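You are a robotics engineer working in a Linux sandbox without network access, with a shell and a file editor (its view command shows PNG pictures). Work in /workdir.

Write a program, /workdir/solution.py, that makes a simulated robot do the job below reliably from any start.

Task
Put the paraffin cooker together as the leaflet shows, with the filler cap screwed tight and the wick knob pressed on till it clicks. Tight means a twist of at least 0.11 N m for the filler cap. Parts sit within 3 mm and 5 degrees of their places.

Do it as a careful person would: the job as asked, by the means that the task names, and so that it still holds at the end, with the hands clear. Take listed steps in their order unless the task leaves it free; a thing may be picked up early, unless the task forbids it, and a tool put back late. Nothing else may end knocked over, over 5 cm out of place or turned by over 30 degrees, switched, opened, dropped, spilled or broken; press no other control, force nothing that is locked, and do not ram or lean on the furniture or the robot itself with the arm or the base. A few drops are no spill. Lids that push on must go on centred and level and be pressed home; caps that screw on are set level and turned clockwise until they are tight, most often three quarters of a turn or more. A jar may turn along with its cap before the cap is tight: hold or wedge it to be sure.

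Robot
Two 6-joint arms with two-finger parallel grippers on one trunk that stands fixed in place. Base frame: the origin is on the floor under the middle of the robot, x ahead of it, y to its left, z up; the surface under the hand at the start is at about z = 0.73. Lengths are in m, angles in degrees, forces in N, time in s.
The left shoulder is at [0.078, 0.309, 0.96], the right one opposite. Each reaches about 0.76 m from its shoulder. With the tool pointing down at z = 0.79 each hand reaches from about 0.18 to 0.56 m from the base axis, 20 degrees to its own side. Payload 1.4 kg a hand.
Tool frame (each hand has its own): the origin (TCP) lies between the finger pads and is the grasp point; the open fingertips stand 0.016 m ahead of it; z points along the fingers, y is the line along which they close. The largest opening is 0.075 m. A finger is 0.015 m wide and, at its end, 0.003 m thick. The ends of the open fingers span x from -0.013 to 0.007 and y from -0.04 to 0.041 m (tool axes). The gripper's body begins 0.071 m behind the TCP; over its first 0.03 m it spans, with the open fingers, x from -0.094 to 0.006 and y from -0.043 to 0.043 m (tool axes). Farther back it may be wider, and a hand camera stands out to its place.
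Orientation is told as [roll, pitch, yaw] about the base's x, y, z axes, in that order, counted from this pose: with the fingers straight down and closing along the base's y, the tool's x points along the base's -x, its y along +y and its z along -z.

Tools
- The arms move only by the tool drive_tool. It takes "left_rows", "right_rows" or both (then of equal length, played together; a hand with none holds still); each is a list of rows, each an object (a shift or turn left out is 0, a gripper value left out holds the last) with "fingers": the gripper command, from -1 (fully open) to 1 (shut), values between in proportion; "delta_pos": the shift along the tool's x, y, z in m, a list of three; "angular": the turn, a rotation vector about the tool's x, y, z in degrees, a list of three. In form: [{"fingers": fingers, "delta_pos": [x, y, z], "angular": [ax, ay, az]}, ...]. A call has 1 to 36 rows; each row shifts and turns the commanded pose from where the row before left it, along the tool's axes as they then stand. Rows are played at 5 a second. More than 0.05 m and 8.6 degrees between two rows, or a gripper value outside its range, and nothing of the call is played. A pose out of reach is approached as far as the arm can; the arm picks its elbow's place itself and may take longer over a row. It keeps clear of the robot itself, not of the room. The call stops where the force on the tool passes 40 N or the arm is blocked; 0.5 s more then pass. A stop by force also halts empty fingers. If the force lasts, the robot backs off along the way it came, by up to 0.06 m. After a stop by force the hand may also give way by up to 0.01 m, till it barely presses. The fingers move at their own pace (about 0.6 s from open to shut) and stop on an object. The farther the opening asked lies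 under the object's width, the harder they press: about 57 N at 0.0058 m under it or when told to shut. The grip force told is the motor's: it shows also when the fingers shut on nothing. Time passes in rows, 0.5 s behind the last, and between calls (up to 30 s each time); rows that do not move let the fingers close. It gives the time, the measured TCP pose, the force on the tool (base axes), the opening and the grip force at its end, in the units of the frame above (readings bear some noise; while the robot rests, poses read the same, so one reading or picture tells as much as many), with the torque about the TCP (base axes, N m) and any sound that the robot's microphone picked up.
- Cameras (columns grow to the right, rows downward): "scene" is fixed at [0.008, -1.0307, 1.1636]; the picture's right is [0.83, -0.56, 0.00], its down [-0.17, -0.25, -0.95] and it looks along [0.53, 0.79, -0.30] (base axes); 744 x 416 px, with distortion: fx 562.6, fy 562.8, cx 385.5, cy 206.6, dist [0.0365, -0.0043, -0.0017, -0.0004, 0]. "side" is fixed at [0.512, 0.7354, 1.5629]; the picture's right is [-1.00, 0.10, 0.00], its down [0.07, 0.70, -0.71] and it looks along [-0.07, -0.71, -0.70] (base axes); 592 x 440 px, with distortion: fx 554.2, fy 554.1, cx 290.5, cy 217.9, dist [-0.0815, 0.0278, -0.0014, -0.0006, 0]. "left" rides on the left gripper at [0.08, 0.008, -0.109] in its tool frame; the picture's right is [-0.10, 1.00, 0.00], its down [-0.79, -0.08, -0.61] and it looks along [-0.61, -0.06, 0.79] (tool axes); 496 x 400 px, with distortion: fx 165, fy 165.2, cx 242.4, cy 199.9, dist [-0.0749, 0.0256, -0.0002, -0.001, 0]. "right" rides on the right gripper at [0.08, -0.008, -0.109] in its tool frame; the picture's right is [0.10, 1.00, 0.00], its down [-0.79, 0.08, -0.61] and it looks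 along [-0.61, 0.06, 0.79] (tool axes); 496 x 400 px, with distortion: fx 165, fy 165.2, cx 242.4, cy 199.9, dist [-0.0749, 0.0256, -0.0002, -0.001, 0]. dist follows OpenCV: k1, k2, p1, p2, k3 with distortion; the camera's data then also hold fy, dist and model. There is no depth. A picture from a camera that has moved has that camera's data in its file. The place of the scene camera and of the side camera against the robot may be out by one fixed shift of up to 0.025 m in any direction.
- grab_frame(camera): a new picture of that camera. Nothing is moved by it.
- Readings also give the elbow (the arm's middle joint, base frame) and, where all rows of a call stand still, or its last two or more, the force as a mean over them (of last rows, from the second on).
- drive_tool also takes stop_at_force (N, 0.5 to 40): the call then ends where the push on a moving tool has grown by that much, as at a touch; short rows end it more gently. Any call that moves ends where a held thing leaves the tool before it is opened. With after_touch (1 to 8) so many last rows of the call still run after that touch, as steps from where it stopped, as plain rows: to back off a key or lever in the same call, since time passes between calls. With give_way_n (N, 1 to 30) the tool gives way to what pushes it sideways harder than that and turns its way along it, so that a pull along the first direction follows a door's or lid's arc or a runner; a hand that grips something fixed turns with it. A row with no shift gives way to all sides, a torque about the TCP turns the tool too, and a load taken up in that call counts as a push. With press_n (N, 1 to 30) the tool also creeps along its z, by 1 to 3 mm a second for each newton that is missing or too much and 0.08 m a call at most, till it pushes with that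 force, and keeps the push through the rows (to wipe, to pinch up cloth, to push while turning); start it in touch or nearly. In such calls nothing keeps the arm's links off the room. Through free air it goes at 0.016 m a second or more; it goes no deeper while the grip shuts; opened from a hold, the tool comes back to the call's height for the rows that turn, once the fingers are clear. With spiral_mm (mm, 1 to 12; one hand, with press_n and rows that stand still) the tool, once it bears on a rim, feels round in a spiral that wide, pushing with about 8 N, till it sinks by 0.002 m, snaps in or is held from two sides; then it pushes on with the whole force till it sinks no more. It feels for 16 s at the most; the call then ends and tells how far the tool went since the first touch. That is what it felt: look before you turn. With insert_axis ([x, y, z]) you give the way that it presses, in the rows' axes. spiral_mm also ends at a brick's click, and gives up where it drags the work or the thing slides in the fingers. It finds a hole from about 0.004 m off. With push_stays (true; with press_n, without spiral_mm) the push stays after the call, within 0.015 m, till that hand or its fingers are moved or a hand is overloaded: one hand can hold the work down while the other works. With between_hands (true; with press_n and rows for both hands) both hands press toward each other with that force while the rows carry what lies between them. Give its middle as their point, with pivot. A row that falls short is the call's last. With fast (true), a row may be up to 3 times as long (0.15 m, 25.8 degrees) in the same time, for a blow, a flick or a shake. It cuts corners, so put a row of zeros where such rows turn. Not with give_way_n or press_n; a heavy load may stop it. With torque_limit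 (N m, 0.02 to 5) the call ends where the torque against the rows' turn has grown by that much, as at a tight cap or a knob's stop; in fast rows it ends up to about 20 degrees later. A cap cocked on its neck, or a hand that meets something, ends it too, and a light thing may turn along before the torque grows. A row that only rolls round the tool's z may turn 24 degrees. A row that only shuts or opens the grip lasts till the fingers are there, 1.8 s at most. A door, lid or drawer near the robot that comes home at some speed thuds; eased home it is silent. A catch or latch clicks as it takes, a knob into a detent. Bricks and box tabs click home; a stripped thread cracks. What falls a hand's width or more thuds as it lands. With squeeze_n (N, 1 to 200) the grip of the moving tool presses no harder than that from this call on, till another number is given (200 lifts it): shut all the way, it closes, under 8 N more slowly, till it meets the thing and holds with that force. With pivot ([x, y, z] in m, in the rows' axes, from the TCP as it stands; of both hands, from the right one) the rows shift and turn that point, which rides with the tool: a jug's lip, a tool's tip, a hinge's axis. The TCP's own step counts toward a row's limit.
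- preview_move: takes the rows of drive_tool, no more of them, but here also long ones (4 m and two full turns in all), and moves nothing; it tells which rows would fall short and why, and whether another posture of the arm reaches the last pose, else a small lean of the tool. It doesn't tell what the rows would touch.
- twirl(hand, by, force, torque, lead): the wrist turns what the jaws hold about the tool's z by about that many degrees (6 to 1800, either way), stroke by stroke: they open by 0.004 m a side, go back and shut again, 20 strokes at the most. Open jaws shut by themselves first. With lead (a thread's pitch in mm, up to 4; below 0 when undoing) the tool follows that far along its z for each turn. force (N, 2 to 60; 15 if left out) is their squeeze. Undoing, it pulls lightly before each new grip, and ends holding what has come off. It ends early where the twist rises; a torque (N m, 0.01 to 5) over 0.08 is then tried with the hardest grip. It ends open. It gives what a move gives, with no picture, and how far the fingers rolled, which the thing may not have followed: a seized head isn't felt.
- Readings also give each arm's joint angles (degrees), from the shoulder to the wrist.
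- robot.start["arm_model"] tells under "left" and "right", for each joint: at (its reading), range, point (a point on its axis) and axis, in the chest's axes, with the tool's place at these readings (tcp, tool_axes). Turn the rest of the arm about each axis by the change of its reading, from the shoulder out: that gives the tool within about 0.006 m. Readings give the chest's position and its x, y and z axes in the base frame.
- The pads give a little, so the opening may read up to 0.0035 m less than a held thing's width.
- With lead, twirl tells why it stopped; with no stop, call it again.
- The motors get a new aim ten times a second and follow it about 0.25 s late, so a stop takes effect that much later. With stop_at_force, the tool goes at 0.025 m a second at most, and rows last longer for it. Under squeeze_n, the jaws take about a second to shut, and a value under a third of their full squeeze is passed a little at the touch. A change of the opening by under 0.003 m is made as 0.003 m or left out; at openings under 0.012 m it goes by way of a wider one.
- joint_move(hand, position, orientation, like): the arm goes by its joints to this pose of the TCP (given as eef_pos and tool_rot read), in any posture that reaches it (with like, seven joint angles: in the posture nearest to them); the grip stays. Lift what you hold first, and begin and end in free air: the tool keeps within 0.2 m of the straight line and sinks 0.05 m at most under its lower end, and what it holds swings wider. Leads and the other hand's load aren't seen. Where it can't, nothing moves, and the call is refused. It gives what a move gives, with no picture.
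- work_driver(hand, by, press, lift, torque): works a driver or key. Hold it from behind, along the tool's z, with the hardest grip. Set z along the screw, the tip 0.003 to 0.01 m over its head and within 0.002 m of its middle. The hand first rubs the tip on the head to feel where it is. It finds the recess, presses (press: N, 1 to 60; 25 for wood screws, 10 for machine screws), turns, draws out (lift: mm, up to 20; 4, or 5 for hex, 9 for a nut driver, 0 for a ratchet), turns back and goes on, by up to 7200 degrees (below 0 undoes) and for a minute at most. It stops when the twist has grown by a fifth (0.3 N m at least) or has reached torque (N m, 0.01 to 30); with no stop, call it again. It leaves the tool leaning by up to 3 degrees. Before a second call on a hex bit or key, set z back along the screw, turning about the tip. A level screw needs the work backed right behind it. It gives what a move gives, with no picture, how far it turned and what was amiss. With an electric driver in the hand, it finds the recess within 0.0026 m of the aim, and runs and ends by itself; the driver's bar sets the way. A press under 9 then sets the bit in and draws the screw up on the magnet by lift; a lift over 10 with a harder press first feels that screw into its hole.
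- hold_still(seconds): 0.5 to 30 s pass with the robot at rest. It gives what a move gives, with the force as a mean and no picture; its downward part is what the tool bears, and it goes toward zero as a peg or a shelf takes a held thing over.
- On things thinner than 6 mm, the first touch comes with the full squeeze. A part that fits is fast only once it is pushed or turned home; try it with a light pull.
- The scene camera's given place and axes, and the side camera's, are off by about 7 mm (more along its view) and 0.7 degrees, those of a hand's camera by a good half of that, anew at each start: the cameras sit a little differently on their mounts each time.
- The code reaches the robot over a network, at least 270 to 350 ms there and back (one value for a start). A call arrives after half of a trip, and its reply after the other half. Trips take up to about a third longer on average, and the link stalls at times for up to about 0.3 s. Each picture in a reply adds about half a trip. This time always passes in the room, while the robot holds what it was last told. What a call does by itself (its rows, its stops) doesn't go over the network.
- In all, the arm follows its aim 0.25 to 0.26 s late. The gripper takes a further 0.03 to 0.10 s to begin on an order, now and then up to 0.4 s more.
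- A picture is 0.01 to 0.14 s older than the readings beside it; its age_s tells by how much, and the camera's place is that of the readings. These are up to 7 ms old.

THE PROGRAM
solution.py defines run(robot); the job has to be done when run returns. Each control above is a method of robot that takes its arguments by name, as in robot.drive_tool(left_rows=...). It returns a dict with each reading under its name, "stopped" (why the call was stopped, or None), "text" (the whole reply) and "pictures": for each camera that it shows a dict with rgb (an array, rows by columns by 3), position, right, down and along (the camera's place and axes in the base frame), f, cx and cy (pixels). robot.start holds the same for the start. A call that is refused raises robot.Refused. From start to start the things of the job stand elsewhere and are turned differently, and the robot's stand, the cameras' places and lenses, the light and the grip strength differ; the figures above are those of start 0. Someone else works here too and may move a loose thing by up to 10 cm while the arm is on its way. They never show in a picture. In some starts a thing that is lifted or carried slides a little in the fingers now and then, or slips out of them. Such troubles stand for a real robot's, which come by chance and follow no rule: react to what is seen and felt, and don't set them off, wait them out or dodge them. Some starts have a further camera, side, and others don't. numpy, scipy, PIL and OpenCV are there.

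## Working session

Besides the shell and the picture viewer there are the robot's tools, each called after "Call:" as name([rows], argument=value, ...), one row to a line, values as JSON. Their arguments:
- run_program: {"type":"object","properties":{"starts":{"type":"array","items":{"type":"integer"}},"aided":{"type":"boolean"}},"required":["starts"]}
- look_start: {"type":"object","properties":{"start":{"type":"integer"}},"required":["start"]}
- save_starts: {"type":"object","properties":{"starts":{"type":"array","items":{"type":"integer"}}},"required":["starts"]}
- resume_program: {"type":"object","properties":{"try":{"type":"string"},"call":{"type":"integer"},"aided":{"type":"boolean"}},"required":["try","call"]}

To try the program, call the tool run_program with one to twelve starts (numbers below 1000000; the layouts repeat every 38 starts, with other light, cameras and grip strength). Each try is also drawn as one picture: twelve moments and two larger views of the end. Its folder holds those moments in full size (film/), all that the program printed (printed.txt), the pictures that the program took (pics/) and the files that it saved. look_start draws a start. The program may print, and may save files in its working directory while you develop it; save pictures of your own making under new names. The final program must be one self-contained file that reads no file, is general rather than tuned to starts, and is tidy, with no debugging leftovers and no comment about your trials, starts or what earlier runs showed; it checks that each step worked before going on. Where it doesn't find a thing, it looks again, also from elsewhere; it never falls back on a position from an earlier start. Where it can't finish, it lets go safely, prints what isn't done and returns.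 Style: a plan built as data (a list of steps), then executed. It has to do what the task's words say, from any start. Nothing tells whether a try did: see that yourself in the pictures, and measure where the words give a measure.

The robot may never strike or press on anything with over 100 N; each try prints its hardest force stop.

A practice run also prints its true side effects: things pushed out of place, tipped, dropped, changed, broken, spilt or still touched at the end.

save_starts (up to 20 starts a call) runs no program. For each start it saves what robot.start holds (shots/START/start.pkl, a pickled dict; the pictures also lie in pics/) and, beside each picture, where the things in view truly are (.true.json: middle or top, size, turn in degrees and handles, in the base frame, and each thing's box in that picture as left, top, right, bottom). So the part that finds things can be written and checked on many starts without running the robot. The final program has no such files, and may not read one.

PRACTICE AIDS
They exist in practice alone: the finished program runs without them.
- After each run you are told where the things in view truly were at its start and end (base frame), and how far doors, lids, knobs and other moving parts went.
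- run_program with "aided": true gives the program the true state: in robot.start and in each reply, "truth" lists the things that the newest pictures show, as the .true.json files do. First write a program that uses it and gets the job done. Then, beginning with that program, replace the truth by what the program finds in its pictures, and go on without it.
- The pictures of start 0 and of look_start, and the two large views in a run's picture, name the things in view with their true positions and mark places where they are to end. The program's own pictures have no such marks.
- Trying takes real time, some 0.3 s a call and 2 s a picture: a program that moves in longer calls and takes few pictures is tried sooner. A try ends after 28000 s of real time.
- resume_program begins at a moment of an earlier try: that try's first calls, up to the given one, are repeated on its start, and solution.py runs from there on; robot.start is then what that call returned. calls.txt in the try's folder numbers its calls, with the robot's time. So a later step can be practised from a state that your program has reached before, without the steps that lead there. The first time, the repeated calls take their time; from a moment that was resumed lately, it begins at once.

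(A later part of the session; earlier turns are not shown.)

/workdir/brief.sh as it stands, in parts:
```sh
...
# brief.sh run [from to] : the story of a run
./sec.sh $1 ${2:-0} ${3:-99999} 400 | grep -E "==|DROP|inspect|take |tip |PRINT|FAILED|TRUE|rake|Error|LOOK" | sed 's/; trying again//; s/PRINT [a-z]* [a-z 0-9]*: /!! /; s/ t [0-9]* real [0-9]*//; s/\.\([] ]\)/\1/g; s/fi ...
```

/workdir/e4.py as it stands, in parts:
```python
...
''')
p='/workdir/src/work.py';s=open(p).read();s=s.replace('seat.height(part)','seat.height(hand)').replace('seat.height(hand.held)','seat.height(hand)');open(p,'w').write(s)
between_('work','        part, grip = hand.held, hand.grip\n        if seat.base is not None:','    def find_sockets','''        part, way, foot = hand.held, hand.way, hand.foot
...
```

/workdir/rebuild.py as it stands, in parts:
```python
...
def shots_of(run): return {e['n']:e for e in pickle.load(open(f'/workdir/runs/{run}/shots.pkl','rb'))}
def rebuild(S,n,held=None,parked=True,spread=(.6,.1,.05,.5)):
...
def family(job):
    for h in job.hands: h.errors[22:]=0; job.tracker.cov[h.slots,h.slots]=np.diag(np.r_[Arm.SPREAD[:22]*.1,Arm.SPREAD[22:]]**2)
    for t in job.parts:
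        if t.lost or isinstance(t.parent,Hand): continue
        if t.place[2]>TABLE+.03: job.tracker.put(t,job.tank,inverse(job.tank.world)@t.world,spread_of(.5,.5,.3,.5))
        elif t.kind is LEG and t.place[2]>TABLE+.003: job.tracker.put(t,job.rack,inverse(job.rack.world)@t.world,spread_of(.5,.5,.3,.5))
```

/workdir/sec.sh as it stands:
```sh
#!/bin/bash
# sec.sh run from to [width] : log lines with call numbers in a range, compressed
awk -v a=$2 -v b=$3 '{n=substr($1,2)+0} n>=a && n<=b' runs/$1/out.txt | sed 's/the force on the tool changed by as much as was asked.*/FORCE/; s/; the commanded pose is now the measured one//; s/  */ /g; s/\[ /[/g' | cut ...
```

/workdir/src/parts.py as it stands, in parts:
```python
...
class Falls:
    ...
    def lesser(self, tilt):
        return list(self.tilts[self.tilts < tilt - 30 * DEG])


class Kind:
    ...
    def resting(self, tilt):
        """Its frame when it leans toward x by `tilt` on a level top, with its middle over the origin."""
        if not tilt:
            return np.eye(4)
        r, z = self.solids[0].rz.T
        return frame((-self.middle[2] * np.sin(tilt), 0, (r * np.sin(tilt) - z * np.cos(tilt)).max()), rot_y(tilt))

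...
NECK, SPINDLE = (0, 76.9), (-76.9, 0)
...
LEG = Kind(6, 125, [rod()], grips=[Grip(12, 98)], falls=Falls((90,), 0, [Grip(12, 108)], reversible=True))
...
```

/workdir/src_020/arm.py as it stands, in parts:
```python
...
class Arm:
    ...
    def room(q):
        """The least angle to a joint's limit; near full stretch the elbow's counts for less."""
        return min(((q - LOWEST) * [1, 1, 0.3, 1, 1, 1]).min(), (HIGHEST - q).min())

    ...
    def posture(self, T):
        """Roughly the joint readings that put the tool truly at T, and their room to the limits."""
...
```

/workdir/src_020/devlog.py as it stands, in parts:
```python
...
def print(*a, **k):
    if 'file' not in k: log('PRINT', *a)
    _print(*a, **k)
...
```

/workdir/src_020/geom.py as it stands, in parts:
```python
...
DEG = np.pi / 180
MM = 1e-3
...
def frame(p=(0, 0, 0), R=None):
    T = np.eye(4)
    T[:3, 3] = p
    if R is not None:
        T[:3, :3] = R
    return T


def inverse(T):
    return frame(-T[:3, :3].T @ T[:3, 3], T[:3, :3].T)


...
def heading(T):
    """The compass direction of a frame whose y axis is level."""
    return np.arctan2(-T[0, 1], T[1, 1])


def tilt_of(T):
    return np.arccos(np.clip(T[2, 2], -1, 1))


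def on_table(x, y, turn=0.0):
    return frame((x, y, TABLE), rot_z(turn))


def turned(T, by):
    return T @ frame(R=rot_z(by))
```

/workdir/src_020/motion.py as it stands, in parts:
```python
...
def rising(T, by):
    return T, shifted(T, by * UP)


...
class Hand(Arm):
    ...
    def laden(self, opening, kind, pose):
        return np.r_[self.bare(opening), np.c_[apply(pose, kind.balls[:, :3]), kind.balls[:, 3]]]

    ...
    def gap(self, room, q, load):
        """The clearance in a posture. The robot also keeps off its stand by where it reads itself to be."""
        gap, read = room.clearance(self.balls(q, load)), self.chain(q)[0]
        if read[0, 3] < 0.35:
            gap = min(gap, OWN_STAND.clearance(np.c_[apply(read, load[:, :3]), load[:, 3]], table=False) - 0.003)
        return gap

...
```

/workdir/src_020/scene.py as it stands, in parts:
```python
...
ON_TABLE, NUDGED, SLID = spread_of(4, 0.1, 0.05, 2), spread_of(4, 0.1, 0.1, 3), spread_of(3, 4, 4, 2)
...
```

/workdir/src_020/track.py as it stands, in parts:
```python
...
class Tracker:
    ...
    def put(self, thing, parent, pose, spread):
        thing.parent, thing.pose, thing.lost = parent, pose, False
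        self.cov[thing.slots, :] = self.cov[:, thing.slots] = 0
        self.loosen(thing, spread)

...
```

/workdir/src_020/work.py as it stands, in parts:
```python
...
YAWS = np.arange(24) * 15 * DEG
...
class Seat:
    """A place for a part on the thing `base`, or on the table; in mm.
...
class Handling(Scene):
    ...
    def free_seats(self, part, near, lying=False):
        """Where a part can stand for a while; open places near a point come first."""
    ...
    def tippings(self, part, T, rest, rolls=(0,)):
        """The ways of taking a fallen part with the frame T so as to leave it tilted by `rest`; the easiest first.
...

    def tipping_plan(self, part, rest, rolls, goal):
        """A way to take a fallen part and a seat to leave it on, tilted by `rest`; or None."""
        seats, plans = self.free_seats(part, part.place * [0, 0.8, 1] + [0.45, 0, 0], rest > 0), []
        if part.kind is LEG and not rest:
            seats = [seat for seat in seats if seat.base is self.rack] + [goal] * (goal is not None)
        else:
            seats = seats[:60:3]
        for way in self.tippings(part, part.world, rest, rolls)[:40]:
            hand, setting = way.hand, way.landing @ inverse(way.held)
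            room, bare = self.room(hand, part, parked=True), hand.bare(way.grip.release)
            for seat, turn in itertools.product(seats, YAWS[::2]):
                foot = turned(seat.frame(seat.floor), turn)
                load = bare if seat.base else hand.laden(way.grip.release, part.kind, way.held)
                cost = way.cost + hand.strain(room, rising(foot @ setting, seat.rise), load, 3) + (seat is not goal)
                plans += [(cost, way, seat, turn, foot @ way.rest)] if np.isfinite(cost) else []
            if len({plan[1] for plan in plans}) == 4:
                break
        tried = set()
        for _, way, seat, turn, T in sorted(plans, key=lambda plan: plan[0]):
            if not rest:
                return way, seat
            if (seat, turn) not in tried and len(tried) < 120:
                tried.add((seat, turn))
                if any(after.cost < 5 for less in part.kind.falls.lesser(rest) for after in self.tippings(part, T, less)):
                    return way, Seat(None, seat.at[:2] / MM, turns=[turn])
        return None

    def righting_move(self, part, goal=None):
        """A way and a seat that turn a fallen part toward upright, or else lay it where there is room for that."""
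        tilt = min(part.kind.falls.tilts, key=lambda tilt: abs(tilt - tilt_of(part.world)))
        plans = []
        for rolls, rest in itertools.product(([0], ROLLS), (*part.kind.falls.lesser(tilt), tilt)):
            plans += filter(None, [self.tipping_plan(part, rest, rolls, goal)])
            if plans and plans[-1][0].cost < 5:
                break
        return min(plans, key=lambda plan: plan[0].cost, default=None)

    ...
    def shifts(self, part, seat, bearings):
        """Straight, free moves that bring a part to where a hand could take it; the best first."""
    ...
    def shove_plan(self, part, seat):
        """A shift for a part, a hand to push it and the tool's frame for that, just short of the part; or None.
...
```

```bash
cd /workdir; cat brief.sh; f() { awk -v a="$2" -v b="$3" '$0~a{f=1} $0~b{if(f)exit} f' runs/$1/out.txt | grep -vE "  look |   seen|touch|rim " | sed 's/lag \[.*open/open/; s/  */ /g; s/\[ /[/g; s/ t [0-9]* real [0-9]*//' | cut -c1-${4:-175}; }; f 022_start43 "== put in filler str" "== put in wick knob"; echo; f 022_start43 "== put in filler cap" "== put in wick carr"
```

```text
#!/bin/bash
# brief.sh run [from to] : the story of a run
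./sec.sh $1 ${2:-0} ${3:-99999} 400 | grep -E "==|DROP|inspect|take |tip |PRINT|FAILED|TRUE|rake|Error|LOOK" | sed 's/; trying again//; s/PRINT [a-z]* [a-z 0-9]*: /!! /; s/ t [0-9]* real [0-9]*//; s/\.\([] ]\)/\1/g; s/filler //g; s/flame //g; s/wick //g; s/burner //g' | grep -v "tip .* to None" | awk '{k=$0; sub(/^\[[0-9]*\]/,"",k); if (k!=p) print; p=k}' | cut -c1-${4:-135}
[30] == put in filler strainer
[30] take filler strainer right lean 20 yaw 75 cost 2.7
[39] taken [10.2 -0. 38.8] open 21.5 strai[3,0,11]
[40] DROP filler strainer [370. -181. 54.] t59 h-96
[41] PRINT put in filler strainer: dropped on purpose; trying again
[41] LOOK FOR filler strainer
[55] inspect filler strainer True 0.28/0 0.38/82 0.30/82 0.26/180 [391. -172. 11.] t82 h-78 true [390. -170. 10.] t84
[55] found [0.4 -0.2 0.7] strai[-2,14,15]T84
[55] tip filler strainer [387.7 -156.2 738.3] tilt 82 to None strai[-2,14,15]T84
[55] tip filler strainer [387.7 -156.2 738.3] tilt 82 to None strai[-2,14,15]T84
[55] tip filler strainer [387.7 -156.2 738.3] tilt 82 to None strai[-2,14,15]T84
[55] tip filler strainer [387.7 -156.2 738.3] tilt 82 to None strai[-2,14,15]T84
[55] PRINT put in filler strainer: the filler strainer is out of reach; trying again
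[55] LOOK FOR filler strainer
[96] inspect filler strainer False 0.18/0 0.22/82 0.23/81 0.14/180 [367. 426. 11.] t82 h-90 true [390. -170. 10.] t84
[101] inspect filler strainer True 0.37/0 0.40/82 0.34/82 0.15/180 [781. 421. 10.] t82 h-6 true [390. -170. 10.] t84
[101] found [0.8 0.4 0.7] strai[376,592,15]T84
[101] tip filler strainer [765.6 422.5 738.3] tilt 82 to None strai[376,592,15]T84
[101] tip filler strainer [765.6 422.5 738.3] tilt 82 to None strai[376,592,15]T84
[101] tip filler strainer [765.6 422.5 738.3] tilt 82 to None strai[376,592,15]T84
[101] tip filler strainer [765.6 422.5 738.3] tilt 82 to None strai[376,592,15]T84
[101] PRINT put in filler strainer: the filler strainer is out of reach; trying again
[101] LOOK FOR filler strainer
[113] inspect filler strainer False 0.36/2 0.32/81 0.29/82 0.25/179 [741. 406. 11.] t82 h105 true [390. -170. 10.] t84
[148] inspect filler strainer False 0.34/0 0.26/82 0.30/82 0.25/180 [280. 543. 11.] t82 h-0 true [390. -170. 10.] t84
[154] inspect filler strainer False 0.18/0 0.21/82 0.25/82 0.21/180 [367. 426. 11.] t82 h-90 true [390. -170. 10.] t84
[160] inspect filler strainer False 0.28/0 0.29/81 0.31/82 0.17/180 [325. 459. 11.] t82 h90 true [390. -170. 10.] t84
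[193] inspect filler strainer False 0.18/0 0.12/82 0.17/82 0.10/180 [163. -612. 11.] t82 h90 true [390. -170. 10.] t84
[200] inspect filler strainer True 0.19/0 0.40/82 0.34/81 0.17/180 [430. 402. 11.] t82 h-175 true [390. -170. 10.] t84
[200] found [0.4 0.4 0.7] strai[56,574,15]T84
[200] tip filler strainer [446.2 403.5 738.5] tilt 82 to 0 at [340. 120. 0.] strai[56,574,15]T84
[200] take filler strainer left lean 41 yaw 0 cost 2.5
[205] SAYS stopped in row 5 (left hand): the force on the tool changed by as much as was asked; the commanded pose now lies on the row's line, as far along as the tool got
[206] SAYS stopped in row 2 (left hand): the force on the tool changed by as much as was asked; the commanded pose now lies on the row's line, as far along as the tool got
[206] lower False z 28.5 open 42.0
[206] PRINT put in filler strainer: the fingers met something on the way down to the filler strainer; trying again
[206] tip filler strainer [447.1 401.5 738.2] tilt 82 to 0 at [340. 120. 0.] strai[57,571,15]T84
[206] take filler strainer left lean 46 yaw 0 cost 2.6
[209] PRINT put in filler strainer: the filler strainer is not where it was; trying again
[209] LOOK FOR filler strainer
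[251] inspect filler strainer False 0.23/1 0.25/82 0.24/82 0.18/180 [289. 513. 11.] t82 h-0 true [390. -170. 10.] t84
[253] inspect filler strainer False 0.27/0 0.37/82 0.20/82 0.11/180 [832. 393. 11.] t82 h90 true [390. -170. 10.] t84
[259] inspect filler strainer False 0.30/0 0.30/82 0.28/82 0.20/180 [322. 462. 11.] t82 h75 true [390. -170. 10.] t84
[293] inspect filler strainer False 0.22/0 0.37/82 0.32/81 0.18/180 [475. 444. 11.] t82 h75 true [390. -170. 10.] t84
[293] FAILED filler strainer the filler strainer is not to be found true [390. -170. 10.] t84

[466] == put in filler cap
[466] take filler cap left lean 42 yaw 285 cost 4.4
[476] taken [10.9 0.1 19.2] open 32.8 cap[1,1,12]
[477] DROP filler cap [401. 180. 45.] t74 h31
[478] PRINT put in filler cap: dropped on purpose; trying again
[478] LOOK FOR filler cap
[495] inspect filler cap True 0.31/0 0.43/90 0.45/90 0.22/180 [448. 153. 17.] t90 h-120 true [444. 152. 17.] t90
[495] found [0.5 0.2 0.7] cap[10,11,24]T90
[495] tip filler cap [453.8 162.8 746.9] tilt 90 to None cap[10,11,24]T90
[495] tip filler cap [453.8 162.8 746.9] tilt 90 to None cap[10,11,24]T90
[495] tip filler cap [453.8 162.8 746.9] tilt 90 to 24 at [370. -60. 0.] cap[10,11,24]T90
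[495] tip filler cap [453.8 162.8 746.9] tilt 90 to 90 at [370. 180. 0.] cap[10,11,24]T90
[495] take filler cap left lean 16 yaw 0 cost 5.8
[505] PRINT put in filler cap: the fingers missed the filler cap; trying again
[508] tip filler cap [453.1 162.5 746.9] tilt 90 to None cap[9,11,24]T90
[508] tip filler cap [453.1 162.5 746.9] tilt 90 to None cap[9,11,24]T90
[508] tip filler cap [453.1 162.5 746.9] tilt 90 to 24 at [370. -60. 0.] cap[9,11,24]T90
[508] tip filler cap [453.1 162.5 746.9] tilt 90 to 90 at [370. 180. 0.] cap[9,11,24]T90
[508] take filler cap left lean 11 yaw 0 cost 5.8
[511] PRINT put in filler cap: the cooker top is not where it was; trying again
[511] LOOK FOR cooker top
[520] found [0.5 0.1 0.7] top[2,0,0]/-9
[520] tip filler cap [450.6 161.8 746.9] tilt 90 to None cap[9,10,24]T90
[520] tip filler cap [450.6 161.8 746.9] tilt 90 to None cap[9,10,24]T90
[520] tip filler cap [450.6 161.8 746.9] tilt 90 to 24 at [310. -90. 0.] cap[9,10,24]T90
[520] tip filler cap [450.6 161.8 746.9] tilt 90 to 90 at [340. 90. 0.] cap[9,10,24]T90
[520] take filler cap left lean 21 yaw 0 cost 4.9
[529] PRINT put in filler cap: the fingers missed the filler cap; trying again
[532] LOOK FOR filler cap
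[596] PRINT put in filler cap: the filler cap is not to be found; trying again
[596] LOOK FOR filler cap
[610] inspect filler cap True 0.29/0 0.41/90 0.42/90 0.21/180 [445. 155. 17.] t90 h58 true [442. 154. 16.] t90
[610] found [0.4 0.1 0.7] cap[-3,-9,25]T90
[610] tip filler cap [439.3 144.8 746.8] tilt 90 to None cap[-3,-9,25]T90
[610] tip filler cap [439.3 144.8 746.8] tilt 90 to None cap[-3,-9,25]T90
[610] tip filler cap [439.3 144.8 746.8] tilt 90 to 24 at [370. 150. 0.] cap[-3,-9,25]T90
[610] tip filler cap [439.3 144.8 746.8] tilt 90 to 90 at [340. 90. 0.] cap[-3,-9,25]T90
[610] take filler cap left lean 26 yaw 0 cost 5.1
[621] taken [12.3 0.1 6.4] open 36.5 cap[-3,-10,37]T90
[621] set_down None [340. 90. 0.]
[623] FAILED filler cap the cooker top is not where it was true [346. 91. 28.] t96
[623] set_down None [340. 120. 0.]
[625] set_down None [370. 120. 0.]
[633] let_go [-151.2 270.7 16.9] tilt [50.1 -27.8] yaw -29 open 35.7
```

```bash
cd /workdir && cat > part.sh <<'E'
#!/bin/bash
# part.sh run fromregex toregex [width] : compact story
awk -v a="$2" -v b="$3" '$0~a{f=1} $0~b{if(f)exit} f' runs/$1/out.txt | grep -vE "  look |   seen|touch|rim |to None|LOOK FOR|found" | sed 's/lag \[.*open/open/; s/  */ /g; s/\[ /[/g; s/ t [0-9]* real [0-9]*//; s/; trying again//; s/PRINT [a-z]* [a-z 0-9]*: /!! /; s/\.\([] ]\)/\1/g; s/filler //g; s/flame //g; s/wick //g; s/burner //g; s/the force on the tool changed.*/FORCE/' | cut -c1-${4:-150}
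E
chmod +x part.sh; ./part.sh 022_start2 "== put in filler cap" "== put in wick carr" | head -42; echo; ./part.sh 022_start61 "== put in burner" "== put in leg" | head -70
```

```text
[132] == put in cap
[132] take cap left lean 28 yaw 0 cost 3.1
[141] taken [7.5 -0 21.3] open 32.4 cap[2,4,11]
[142] DROP cap [310 301 60] t55 h6
[143] !! dropped on purpose
[158] inspect cap True 0.38/0 0.56/90 0.72/90 0.32/180 [365 382 17] t90 h-101 true [363 381 17] t90
[158] shove cap [11.2 58.9 0 ] left lean 48 yaw -11
[171] inspect cap True 0.41/0 0.60/90 0.66/90 0.31/180 [377 430 16] t90 h-107 true [375 428 16] t90
[171] tip cap [380.1 441.3 746.3] tilt 90 to 90 at [310 330 0] cap[5,13,20]T90
[171] take cap left lean 1 yaw 0 cost 1.5
[180] taken [-12.6 -0 5.4] open 32.0 cap[5,13,32]T90
[180] set_down None [310 330 0]
[188] let_go [-84.2 339.8 13.9] tilt [-57.2 3 ] yaw 177 open 32.0
[198] inspect cap True 0.39/0 0.62/90 0.56/90 0.31/180 [309 330 16] t90 h-180 true [307 329 16] t90
[198] tip cap [320.3 330.3 746.5] tilt 90 to 90 at [310 270 0] cap[13,1,20]T90
[198] take cap left lean 6 yaw 0 cost 1.4
[207] taken [-12.3 0 7.2] open 32.0 cap[14,0,32]T90
[207] set_down None [310 270 0]
[215] let_go [-87.5 278.4 15.4] tilt [-57.2 3.2] yaw 177 open 32.0
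[226] inspect cap True 0.39/0 0.56/90 0.61/90 0.33/179 [310 270 16] t90 h179 true [307 269 16] t90
[226] tip cap [321.3 270.2 746.5] tilt 90 to 90 at [310 330 0] cap[14,1,20]T90
[226] take cap left lean 6 yaw 0 cost 1.4
[235] taken [-12.8 0 8 ] open 32.0 cap[13,1,32]T90
[235] set_down None [310 330 0]
[243] let_go [-84.5 340.1 15.6] tilt [-57.2 3.1] yaw 177 open 32.0
[253] inspect cap True 0.40/0 0.55/90 0.62/90 0.32/180 [309 331 16] t90 h180 true [307 330 16] t90
[253] tip cap [320.8 331.1 746.4] tilt 90 to 90 at [310 270 0] cap[14,1,20]T90
[253] take cap left lean 6 yaw 0 cost 1.4
[262] taken [-13 0 7.7] open 32.0 cap[13,1,32]T90
[262] set_down None [310 270 0]
[270] let_go [-86.6 279.3 15 ] tilt [-57.2 3 ] yaw 177 open 32.0
[281] inspect cap True 0.38/0 0.55/90 0.60/90 0.31/180 [310 270 16] t90 h179 true [308 268 16] t90
[281] tip cap [321.4 269.6 746.4] tilt 90 to 90 at [310 330 0] cap[13,2,20]T90
[281] take cap left lean 6 yaw 0 cost 1.4
[290] taken [-13.1 -0 7.4] open 32.0 cap[13,2,32]T90
[290] set_down None [310 330 0]
[298] let_go [-84 339.2 15.2] tilt [-57.2 3 ] yaw 177 open 32.0
[308] inspect cap True 0.39/0 0.57/90 0.62/90 0.31/180 [310 331 17] t90 h-180 true [307 329 16] t90
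[308] tip cap [321.2 330.9 746.6] tilt 90 to 90 at [310 270 0] cap[14,2,21]T90
[308] take cap left lean 6 yaw 0 cost 1.4
[317] taken [-12.5 0 7.4] open 32.0 cap[14,2,32]T90
[317] set_down None [310 270 0]

[552] == put in jacket
[552] take jacket right lean 42 yaw 345 cost 3.3
[563] taken [57.1 -48.2 67.9] open 2.8 jacke[-1,0,11]
[564] DROP jacket [375 -361 74] t64 h6
[565] !! dropped on purpose
[579] inspect jacket True 0.52/0 0.31/90 [323 -496 47] t0 h-0 true [327 -491 54] t8
[579] take jacket right lean 35 yaw 315 cost 3.3
[582] !! the jacket is not where it was
[596] inspect jacket True 0.54/0 0.33/90 [324 -495 47] t0 h-0 true [327 -491 54] t8
[596] take jacket right lean 28 yaw 330 cost 3.3
[599] !! the jacket is not where it was
[612] inspect jacket True 0.53/0 0.31/92 [323 -498 47] t0 h-0 true [327 -491 54] t8
[612] take jacket right lean 42 yaw 300 cost 3.4
[615] !! the jacket is not where it was
[629] inspect jacket True 0.51/0 0.28/90 [323 -496 47] t0 h-0 true [327 -491 54] t8
[629] take jacket right lean 48 yaw 300 cost 3.6
[632] !! the jacket is not where it was
[646] inspect jacket True 0.55/0 0.38/90 [324 -495 47] t0 h-0 true [327 -491 54] t8
[646] take jacket right lean 54 yaw 285 cost 3.9
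[649] FAILED jacket the jacket is not where it was true [327 -491 54] t8
[649] == put in spreader
[662] inspect spreader False 0.27/0 0.20/141 [362 -467 14] t141 h-0 true [346 -470 14] t0
[725] inspect spreader False 0.21/0 -0.02/141 [550 438 14] t141 h-105 true [347 -470 14] t0
[731] inspect spreader False 0.16/0 0.26/141 [574 168 14] t141 h-165 true [347 -470 14] t0
[743] inspect spreader False 0.18/0 0.25/141 [563 109 14] t141 h135 true [347 -470 14] t0
[805] inspect spreader False 0.00/0 0.00/141 [553 435 14] t141 h-105 true [347 -470 14] t0
[812] inspect spreader False 0.19/0 0.21/140 [184 -531 14] t141 h-75 true [347 -470 14] t0
[826] inspect spreader False 0.08/0 0.05/141 [154 -407 14] t141 h-30 true [347 -470 14] t0
[889] inspect spreader False 0.16/0 -0.10/141 [544 438 14] t141 h-105 true [347 -470 14] t0
[895] inspect spreader False 0.13/0 0.28/141 [574 168 14] t141 h-165 true [347 -470 14] t0
[907] inspect spreader False 0.16/0 0.25/142 [563 109 14] t141 h135 true [347 -470 14] t0
[969] inspect spreader False 0.19/0 -0.10/141 [547 438 14] t141 h-105 true [347 -470 14] t0
[976] inspect spreader False 0.17/0 0.12/141 [202 -531 14] t141 h-75 true [347 -470 14] t0
[990] inspect spreader False 0.13/0 0.09/141 [154 -404 14] t141 h-45 true [347 -470 14] t0
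[1053] inspect spreader False 0.22/0 -0.02/141 [550 438 14] t141 h-105 true [347 -470 14] t0
[1060] inspect spreader False 0.16/0 0.17/142 [205 -531 14] t141 h-105 true [347 -470 14] t0
[1066] inspect spreader False 0.16/0 0.22/140 [184 -531 14] t141 h-75 true [347 -470 14] t0
[1080] inspect spreader False 0.13/0 0.05/141 [154 -404 14] t141 h-45 true [347 -470 14] t0
[1143] inspect spreader False 0.23/0 0.00/141 [550 438 14] t141 h-105 true [347 -470 14] t0
[1150] inspect spreader False 0.15/0 0.17/141 [205 -531 14] t141 h-75 true [347 -470 14] t0
[1157] inspect spreader False 0.12/0 0.28/141 [574 168 14] t141 h-165 true [347 -470 14] t0
```

```bash
cd /workdir && export OMP_NUM_THREADS=1 && cat > t61.py <<'E'
exec(open('rebuild.py').read())
S=shots_of('022_start2');job,hand,T=rebuild(S,198);family(job);p=T['filler cap'];p.fell=True
print(p.place,tilt_of(p.world)/DEG,heading(p.world)/DEG)
ways=job.tippings(p,p.world,0);print([(w.hand.name,round(w.lean/DEG),round(w.cost,1),round(tilt_of(w.landing)/DEG)) for w in ways])
print(job.tipping_plan(p,0,[0],None))
for way in ways[:6]:
    h,setting=way.hand,way.landing@inverse(way.held);room=job.room(h,p,parked=True);load=h.laden(way.grip.release,p.kind,way.held)
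    seat=job.free_seats(p,p.place*[0,.8,1]+[.45,0,0])[0];print(seat.at,'tool lean',np.degrees(np.arcsin(setting[0,2])),np.degrees(np.arccos(-setting[2,2])))
    o=[]
    for turn in YAWS[::2]:
        X=turned(seat.frame(0),turn)@setting;q,r=h.posture(X);o.append(f'{r/DEG:.0f}/{h.gap(room,q,load)/MM:.0f}')
    print(o)
S=shots_of('022_start43');job,hand,T=rebuild(S,55);family(job);p=T['filler strainer'];p.fell=True
seat=Seat(job.tank,NECK,79,78.4,56)
for turns in (YAWS[::12],YAWS[::2]): print(np.round(np.array(job.shifts(p,seat,heading(p.world)+turns))*1000))
E
python3 t61.py
```

```text
[0.32 0.33 0.75] 90.08993578096678 -179.848544969993
[('left', 11, np.float64(2.9), 24), ('left', 16, np.float64(3.1), 24)]
None
[0.31 0.33 0.  ] tool lean 55.089935780966805 55.08993578096679
['-61/-89', '-25/-68', '24/-21', '28/-23', '15/-24', '-1/-21', '-9/-25', '-5/-27', '7/-49', '25/-21', '32/-21', '2/-68']
[0.31 0.33 0.  ] tool lean 50.08993578096682 50.08993578096679
['-55/-73', '-24/-61', '21/-12', '30/-14', '21/-22', '5/-22', '-3/-22', '0/-30', '13/-31', '26/-12', '34/-12', '1/-61']Traceback (most recent call last):
  File "/workdir/t61.py", line 15, in <module>
    for turns in (YAWS[::12],YAWS[::2]): print(np.round(np.array(job.shifts(p,seat,heading(p.world)+turns))*1000))
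                                                                                   ~~~~~~~^^^^^^^^^
  File "<string>", line 81, in heading
TypeError: 'NoneType' object is not subscriptable
```

```bash
cd /workdir && export OMP_NUM_THREADS=1 && python3 - <<'E'
from ed import sub
s=open('src/work.py').read()
a=s.index("    def tipping_plan("); b=s.index("    def righting_move(")
s=s[:a]+'''    def tipping_seats(self, part, rest, goal):
        """Where a fallen part may be left tilted by `rest`."""
        seats = self.free_seats(part, part.place * [0, 0.8, 1] + [0.45, 0, 0], rest > 0)
        if part.kind is LEG and not rest:
            return [seat for seat in seats if seat.base is self.rack] + [goal]
        return seats[:60:3]

    def landings(self, part, way, seats):
        """The strain, seat and heading for each place at which a part that is held this way can be left."""
        hand, setting = way.hand, way.landing @ inverse(way.held)
        room, bare = self.room(hand, part, parked=True), hand.bare(way.grip.release)
        laden = hand.laden(way.grip.release, part.kind, way.held)
        for seat, turn in itertools.product(seats, YAWS[::2]):
            poses = rising(turned(seat.frame(seat.floor), turn) @ setting, seat.rise)
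            strain = hand.strain(room, poses, bare if seat.base else laden, 3)
            if np.isfinite(strain):
                yield strain, seat, turn

    def tipping_plan(self, part, rest, rolls, goal):
        """A way to take a fallen part and a seat to leave it on, tilted by `rest`, from where it can go on; or None."""
        seats, plans = self.tipping_seats(part, rest, goal), []
        for way in self.tippings(part, part.world, rest, rolls)[:40]:
            plans += [(way.cost + strain + (seat is not goal), way, seat, turn)
                      for strain, seat, turn in self.landings(part, way, seats)]
            if len({plan[1] for plan in plans}) == 4:
                break
        onward = {less: self.tipping_seats(part, less, goal)[:5] for less in part.kind.falls.lesser(rest)}
        tried = set()
        for _, way, seat, turn in sorted(plans, key=lambda plan: plan[0]):
            if not rest:
                return way, seat
            if (seat, turn) not in tried and len(tried) < 120:
                tried.add((seat, turn))
                T = turned(seat.frame(0), turn) @ way.rest
                if any(any(self.landings(part, after, onward[less])) for less in onward
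                       for after in self.tippings(part, T, less)[:8] if after.cost < 5):
                    return way, Seat(None, seat.at[:2] / MM, turns=[turn])
        return None

'''+s[b:]
s=s.replace("def righting_move(self, part, goal=None)","def righting_move(self, part, goal)")
open('src/work.py','w').write(s)
E
cat > t61.py <<'E'
exec(open('rebuild.py').read())
S=shots_of('022_start2');job,hand,T=rebuild(S,198);family(job);p=T['filler cap'];p.fell=True
seat=Seat(job.tank,NECK,79,78.4,56)
for k in range(3):
    t=time.time();way,st=job.righting_move(p,seat);print(way.hand.name,way.lean/DEG,way.cost,st.at,np.array(st.turns)[:2]/DEG,tilt_of(way.rest)/DEG,time.time()-t)
    job.tracker.put(p,None,turned(st.frame(0),st.turns[0])@way.rest,ON_TABLE)
    if not p.lies: break
S=shots_of('022_start43');job,hand,T=rebuild(S,55);family(job);p=T['filler strainer'];p.fell=True
job.tracker.put(p,None,on_table(.391,-.172,-78*DEG)@p.kind.resting(81.5*DEG),ON_TABLE)
seat=Seat(job.tank,NECK,79,78.4,56)
for turns in (YAWS[::12],YAWS[::2]): print(np.round(np.array(job.shifts(p,seat,heading(p.world)+turns))*1000))
print(job.shove_plan(p,seat))
E
python3 t61.py; grep -n "righting_move" fake.py t*.py | head
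```

```text
left 6.0 1.3539541642377386 [0.31 0.33 0.  ] [210.] 90.0 1.4027481079101562
left 26.0 3.6128725226674496 [0.31 0.33 0.  ] [ 0. 15.] 0.0 0.38111352920532227
[[ 12. -59.   0.]
 [-17.  78.   0.]]
[[-30. -27.   0.]
 [-12. -38.   0.]
 [-39.  -8.   0.]
 [ 12. -59.   0.]
 [-17.  78.   0.]
 [-54.  59.   0.]
 [-15. -13.   0.]
 [-27.  30.   0.]
 [-20.  -4.   0.]
 [ -6. -19.   0.]
 [-40.  45.   0.]]
None
t45.py:15:                try: w=job.righting_move(p)[0];o.append(f'{w.hand.name[0]}{w.lean/DEG:.0f}r{np.arcsin(w.tool(p)[2,1])/DEG:.0f}>{tilt_of(w.rest)/DEG:.0f}c{w.cost:.1f}({time.time()-t:.0f}s)')
t49.py:13:    try: w=job.righting_move(p)[0];o=f'{w.hand.name[0]}{w.lean/DEG:.0f}r{np.arcsin(w.tool(p)[2,1])/DEG:.0f}>{tilt_of(w.rest)/DEG:.0f} g{w.grip.tip*1000:.0f} c{w.cost:.1f}'
t54.py:5:    print(name,apply(p.world,p.kind.middle),round(heading(p.world)/DEG),job.righting_move(p),round(time.time()-t));r=job.shove_plan(p,None)
t54.py:8:        p.pose=shifted(p.pose,shift);w=job.righting_move(p);print('  ',w and (w[0].lean/DEG,w[0].cost,tilt_of(w[0].rest)))
t61.py:5:    t=time.time();way,st=job.righting_move(p,seat);print(way.hand.name,way.lean/DEG,way.cost,st.at,np.array(st.turns)[:2]/DEG,tilt_of(way.rest)/DEG,time.time()-t)
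```

```bash
cd /workdir; ls; cat build.sh; wc -l src/*.py; ls runs | tail -5
```

```text
__pycache__
ba.py
brief.sh
build.sh
capinfo.py
dev.py
dev2.py
e1.py
e2.py
e3.py
e4.py
e5.py
e6.py
e7.py
e8.py
ed.py
fake.py
fd.py
fitshape.py
mont.py
part.sh
pics
plan.py
rebuild.py
rect.py
relinfo.py
replay.py
runs
sec.sh
shots
show.py
small.sh
solution.py
src
src_013b
src_016
src_018a
src_019
src_020
src_old
start0
swell.py
t1.py
t10.py
t11.py
t12.py
t13.py
t14.py
t15.py
t16.py
t17.py
t18.py
t19.py
t2.py
t20.py
t21.py
t22.py
t23.py
t24.py
t25.py
t26.py
t27.py
t28.py
t29.py
t3.py
t30.py
t31.py
t32.py
t33.py
t34.py
t35.py
t36.py
t37.py
t38.py
t39.py
t4.py
t40.py
t41.py
t42.py
t43.py
t44.py
t45.py
t46.py
t47.py
t48.py
t49.py
t5.py
t50.py
t51.py
t52.py
t53.py
t54.py
t55.py
t56.py
t57.py
t58.py
t59.py
t6.py
t60.py
t61.py
t7.py
t8.py
t9.py
tools_layout.py
tr.py
v
#!/bin/bash
# build.sh [dev tails...]
cd /workdir/src; M="geom.py shape.py view.py hand.py parts.py arm.py track.py motion.py find.py scene.py work.py job.py"
for f in "$@"; do M="$M $f.py"; done
cat $M > ../solution.py; python3 -m py_compile ../solution.py
   117 src/arm.py
   106 src/devlog.py
   128 src/find.py
    95 src/geom.py
    49 src/hand.py
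   268 src/job.py
    75 src/kin0.py
   294 src/motion.py
   175 src/parts.py
   328 src/scene.py
   108 src/shape.py
    28 src/t_cal.py
    28 src/t_ctl.py
   310 src/track.py
    79 src/view.py
   531 src/work.py
    92 src/x1.py
    26 src/x2.py
    31 src/x3.py
     5 src/x4.py
    31 src/x5.py
    19 src/x6.py
    32 src/x7.py
    27 src/xr.py
  2982 total
022_start43
022_start48
022_start61
022_start65
022_start7
```

```bash
cd /workdir; cat src/job.py
```

```text
# --------------------------------------------------------------------------- the job

class Step:
    """What to do with which part. `heights` are a seat's over, mouth and floor on the tank, in mm."""

    def __init__(self, action, name, kind=None, places=(), heights=(), guided=True):
        self.action, self.name, self.kind = action, name, kind
        self.places, self.heights, self.guided = places, heights, guided


MIDDLE = [(0, 0)]
PLAN = [
    Step('put in', 'filler strainer', STRAINER, [NECK], (79, 78.4, 56)),
    Step('put in', 'wick knob', KNOB, [SPINDLE], (86, 86, 72)),
    Step('click', 'wick knob'),
    Step('put in', 'filler cap', CAP, [NECK], (89, 88, 74.5)),
    Step('screw', 'filler cap'),
    Step('put in', 'wick carrier', CARRIER, MIDDLE, (83, 74, 50)),
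    Step('put in', 'inner flame tube', INNER_TUBE, MIDDLE, (90, 88, 72)),
    Step('put in', 'outer flame tube', OUTER_TUBE, MIDDLE, (158, 74, 66)),
    Step('put in', 'burner jacket', JACKET, MIDDLE, (158, 75, 66)),
    Step('put in', 'flame spreader', SPREADER, MIDDLE, (161, 157, 147)),
    *(Step('put in', f'leg {number}', LEG, SOCKETS, IN_SOCKET) for number in (1, 2, 3, 4)),
    Step('put in', 'cooker top', TOP, MIDDLE, (177, 175, 163)),
    Step('put in', 'pot stand', POT_STAND, MIDDLE, (194, 192, 178), guided=False),
]
ATTEMPTS = 8
OFF_CENTRE = 2.2 * MM
TIGHT, MOST_TURN, CAP_DOWN = 0.22, 1100 * DEG, 69 * MM
SOCKET_GRIP, CAP_GRIP = Grip(19, 59, gap=7), Grip(34, 81.5, gap=6)


class Job(Handling):
    def __init__(self, robot):
        super().__init__(robot, [Thing(step.name, step.kind) for step in PLAN if step.kind])
        self.clicked = False

    def carry_out(self, step):
        part = next(part for part in self.parts if part.name == step.name)
        action = {'put in': self.put_in, 'click': self.click, 'screw': self.screw}[step.action]
        for attempt in range(1, ATTEMPTS + 1):
            try:
                self.find_lost()
                return action(part, step)
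            except Trouble as trouble:
                if attempt == ATTEMPTS:
                    raise
                print(f'{step.action} {step.name}: {trouble}; trying again')
                self.free_hands(part if isinstance(trouble, Moved) and not part.fell else None)

    def free_hands(self, keep=None):
        """Sets down what is held, but for `keep`, and takes the fingers off what they touch."""
        for hand in self.hands:
            if hand.held is None:
                self.back_off(hand)
        for hand in self.hands:
            if hand.held in (None, keep):
                continue
            tries = 0
            for seat in self.free_seats(hand.held, hand.held.place, tilt_of(hand.way.rest) > 0):
                try:
                    self.set_down(hand, seat)
                except NoWay:
                    continue
                except Trouble:
                    tries += 1
                if hand.held is None or tries == 4:
                    break

    def back_off(self, hand):
        room = self.room(hand)
        if room.clearance(hand.balls(hand.joints, hand.load)) < 0.008:
            hand.slide(hand.reading)
            hand.jaws(min(hand.opening + 0.012, WIDEST))
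            hand.glide(shifted(hand.tool, 0.03 * UP), step=0.006)

    # ----- the actions

    def put_in(self, part, step):
        if part.parent is self.tank:
            return
        seats = [Seat(self.tank, at, *step.heights, guides=step.guided) for at in step.places]
        seat = max((seat for seat in seats if not self.is_taken(seat, part)),
                   key=lambda seat: np.linalg.norm(seat.frame(0)[:3, 3] - self.hands[0].base))
        if not isinstance(part.parent, Hand):
            self.fetch(part, seat)
        hand = part.parent
        self.set_down(hand, seat)
        self.clicked |= part.kind is KNOB and 'snap' in hand.heard
        low, high = self.heights_seen(hand, part, seat.floor, seat.mouth)
        if low < max(0.25, high - 0.15):
            part.pose = shifted(part.pose, (seat.mouth - seat.floor) * UP)
            self.tracker.reparent(part, None)
            if high < 0.45:
                part.lose()
            raise Trouble(f'the {part.name} is not seen in its place')
        if not step.guided and self.offset_seen(hand, part) > OFF_CENTRE:
            self.tracker.reparent(part, None)
            raise Trouble(f'the {part.name} is off centre')

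    def offset_seen(self, hand, part):
        """How far a new picture shows a part off the middle of the cooker's top."""
        shot = self.shoot(hand)
        self.tracker.loosen(self.tank, spread_of(1, 0.5, 0.2, 0.5))
        self.tracker.loosen(part, spread_of(2.5, 0, 0, 1))
        self.follow(shot, self.top, 0.25)
        self.follow(shot, part)
        return np.linalg.norm((part.place - self.top.place)[:2])

    def heights_seen(self, hand, part, *heights):
        """How well a new picture shows a part on the tank at each of these heights; it is left at the first."""
        shot, qualities = self.shoot(hand), []
        self.follow(shot, self.tank, slack=NUDGED)
        for height in heights[::-1]:
            part.pose = frame(np.r_[part.pose[:2, 3], height], part.pose[:3, :3])
            fit = self.tracker.measure(shot, part)
            qualities.append(fit.quality if fit.count >= 15 else 0.4)
        return qualities[::-1]

    def click(self, knob, _):
        """Presses the knob down with shut fingers till it is heard to click."""
        if self.clicked:
            return

        def pose(height, angles):
            return fingertips_on(knob.place + (knob.kind.height + height) * UP, *angles)

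        options = []
        for hand in self.hands:
            room = self.room(hand, knob, parked=True)
            options += [(hand.strain(room, rising(pose(0, angles), 0.02), hand.bare(0)) + 2 * angles[1] ** 2
                         + 0.5 * (self.room(hand).clearance(hand.balls(hand.joints, hand.load)) > 0.03), hand, angles)
                        for angles in itertools.product(YAWS, LEANS)]
        cost, hand, angles = min(options, key=lambda option: option[0])
        if not np.isfinite(cost):
            raise Trouble('no hand reaches the knob')
        self.park(self.other(hand))
        self.go(hand, pose(0.015, angles))
        self.look(hand, self.tank)
        hand.jaws(0.0)
        hand.heard = ''
        hand.glide(pose(0.005, angles))
        hand.touch_down(pose(-0.006, angles))
        hand.press(range(8, 41, 4), lambda: 'snap' in hand.heard)
        self.clicked = 'snap' in hand.heard
        hand.glide(shifted(hand.tool, 0.015 * UP), step=0.005)
        self.tracker.loosen(self.tank, spread_of(0.7, 0, 0, 0.5))
        if not self.clicked:
            raise Trouble('the knob did not click')

    def on_tank(self, grip, at, yaw, lean):
        return grip.tool(apply(self.tank.world, np.r_[at, 0] * MM), yaw, lean)

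    def screw_plan(self, cap):
        """A hand, socket, heading and lean that hold the tank, and the other hand's lean and stroke."""
        yaws, best = np.arange(-180, 180, 10) * DEG, (np.inf,)
        for holder in self.hands:
            turner, room = self.other(holder), self.room(holder, parked=True)
            holds = []
            for at in sorted(SOCKETS, key=lambda at: np.linalg.norm(np.subtract(at, NECK)))[2:]:
                for lean in LEANS[4::2]:
                    holds.append(min((holder.strain(room, rising(self.on_tank(SOCKET_GRIP, at, yaw, lean), 0.03),
                                                    holder.bare(SOCKET_GRIP.opening), 3), at, yaw, lean) for yaw in YAWS))
            for strain, *hold in (hold for hold in holds if np.isfinite(hold[0])):
                room = self.room(turner, cap)
                room.other = holder.balls(holder.posture(self.on_tank(SOCKET_GRIP, *hold))[0], holder.bare(0.019))
                for lean in LEANS[:6]:
                    free = [np.isfinite(turner.strain(room, rising(self.on_tank(CAP_GRIP, NECK, yaw, lean), 0.025),
                                                      turner.bare(CAP_GRIP.opening), 3)) for yaw in yaws]
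                    runs = [list(run) for good, run in itertools.groupby(range(len(yaws)), free.__getitem__) if good]
                    stroke = yaws[max(runs, key=len, default=[0])]
                    if len(stroke) > 3:
                        cost = 0.3 * strain + 20 / min(len(stroke) - 1, 14) + lean
                        cut = max(len(stroke) - 13, 0) // 2
                        best = min(best, (cost, holder, hold, lean, stroke[cut:len(stroke) - cut][::-1]),
                                   key=lambda plan: plan[0])
        if not np.isfinite(best[0]):
            raise Trouble('the hands cannot hold the tank and turn the cap at once')
        return best[1:]

    def screw(self, cap, _):
        """One hand holds the tank by a socket while the other turns the cap, stroke by stroke."""
        holder, hold, lean, stroke = self.screw_plan(cap)
        turner, first, length = self.other(holder), stroke[0], stroke[0] - stroke[-1]

        def pose(turn):
            return self.on_tank(CAP_GRIP, NECK, first - turn, lean)

        def progress():
            return length / 2 + wrap(first - length / 2 - heading(turner.tool))

        self.park(turner)
        self.close_round(holder, SOCKET_GRIP, lambda: self.on_tank(SOCKET_GRIP, *hold))
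        self.tracker.loosen(self.tank, spread_of(1, 0, 0, 1))
        self.close_round(turner, CAP_GRIP, lambda: pose(0))
        for strokes_left in range(int(MOST_TURN / length), -1, -1):
            tight = self.twist_cap(turner, pose, progress, length)
            turner.slide(turner.reading)
            turner.jaws(CAP_GRIP.opening)
            self.tracker.loosen(self.tank, spread_of(0.7, 0, 0, 0.5))
            if tight or not strokes_left:
                break
            turner.play([turner.reading_for(pose(turn)) for turn in np.linspace(progress(), 0, int(length / DEG / 7) + 1)])
            turner.rest()
            self.look(turner, self.tank)
            turner.glide(pose(0))
            turner.jaws(0.0)
        turner.glide(shifted(turner.tool, 0.025 * UP), step=0.006)
        holder.slide(holder.reading)
        holder.jaws(SOCKET_GRIP.opening)
        holder.glide(shifted(holder.tool, 0.03 * UP), step=0.006)
        self.tracker.loosen(self.tank, spread_of(1.5, 0, 0, 1))
        if not tight:
            raise Trouble('the cap does not get tight')
        low, high = self.heights_seen(turner, cap, CAP_DOWN, CAP_DOWN + 0.006)
        if low < high - 0.1:
            raise Trouble('the cap is not seen to be down on its neck')

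    def close_round(self, hand, grip, pose):
        """Grips something on the tank."""
        hand.jaws(grip.opening)
        self.go(hand, shifted(pose(), 0.025 * UP))
        self.look(hand, self.tank)
        hand.glide(shifted(pose(), 0.025 * UP))
        if not hand.lower(pose()):
            raise Trouble(f'the {hand.name} fingers met something on the tank')
        hand.jaws(0.0)
        if not grip.holds(hand.opening):
            raise Trouble(f'the {hand.name} fingers missed their hold on the tank')

    @staticmethod
    def twist_cap(hand, pose, progress, length):
        """Turns the gripped cap through one stroke; tells whether it got tight.

        Where the twist ends the turn early, the hand goes on in small steps and reads the twist after each.
        """
        def turn_to(turns, **options):
            return hand.play([hand.reading_for(shifted(pose(turn), -(0.0015 + 0.0005 * turn) * UP)) for turn in turns],
                             **options)

        turn = 0
        while turn < length - 5 * DEG:
            if turn_to([*np.arange(turn + 5 * DEG, length, 5 * DEG), length], torque_limit=0.7 * TIGHT):
                break
            turn = progress()
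            for _ in range(6):
                turn = min(turn + 4 * DEG, length)
                turn_to([turn] * 2)
                if hand.moment[2] > TIGHT:
                    return True
        return hand.moment[2] > TIGHT


def run(robot):
    job, left = Job(robot), list(PLAN)
    try:
        job.take_stock()
        while left:
            job.carry_out(left[0])
            left.pop(0)
    except (Trouble, robot.Refused) as trouble:
        print(f'Stopped: {trouble}. Not done: ' + ', '.join(f'{step.action} {step.name}' for step in left))
    try:
        job.free_hands()
        for hand in job.hands:
            job.park(hand)
    except (Trouble, robot.Refused) as trouble:
        print(f'The hands could not be taken clear: {trouble}.')
```

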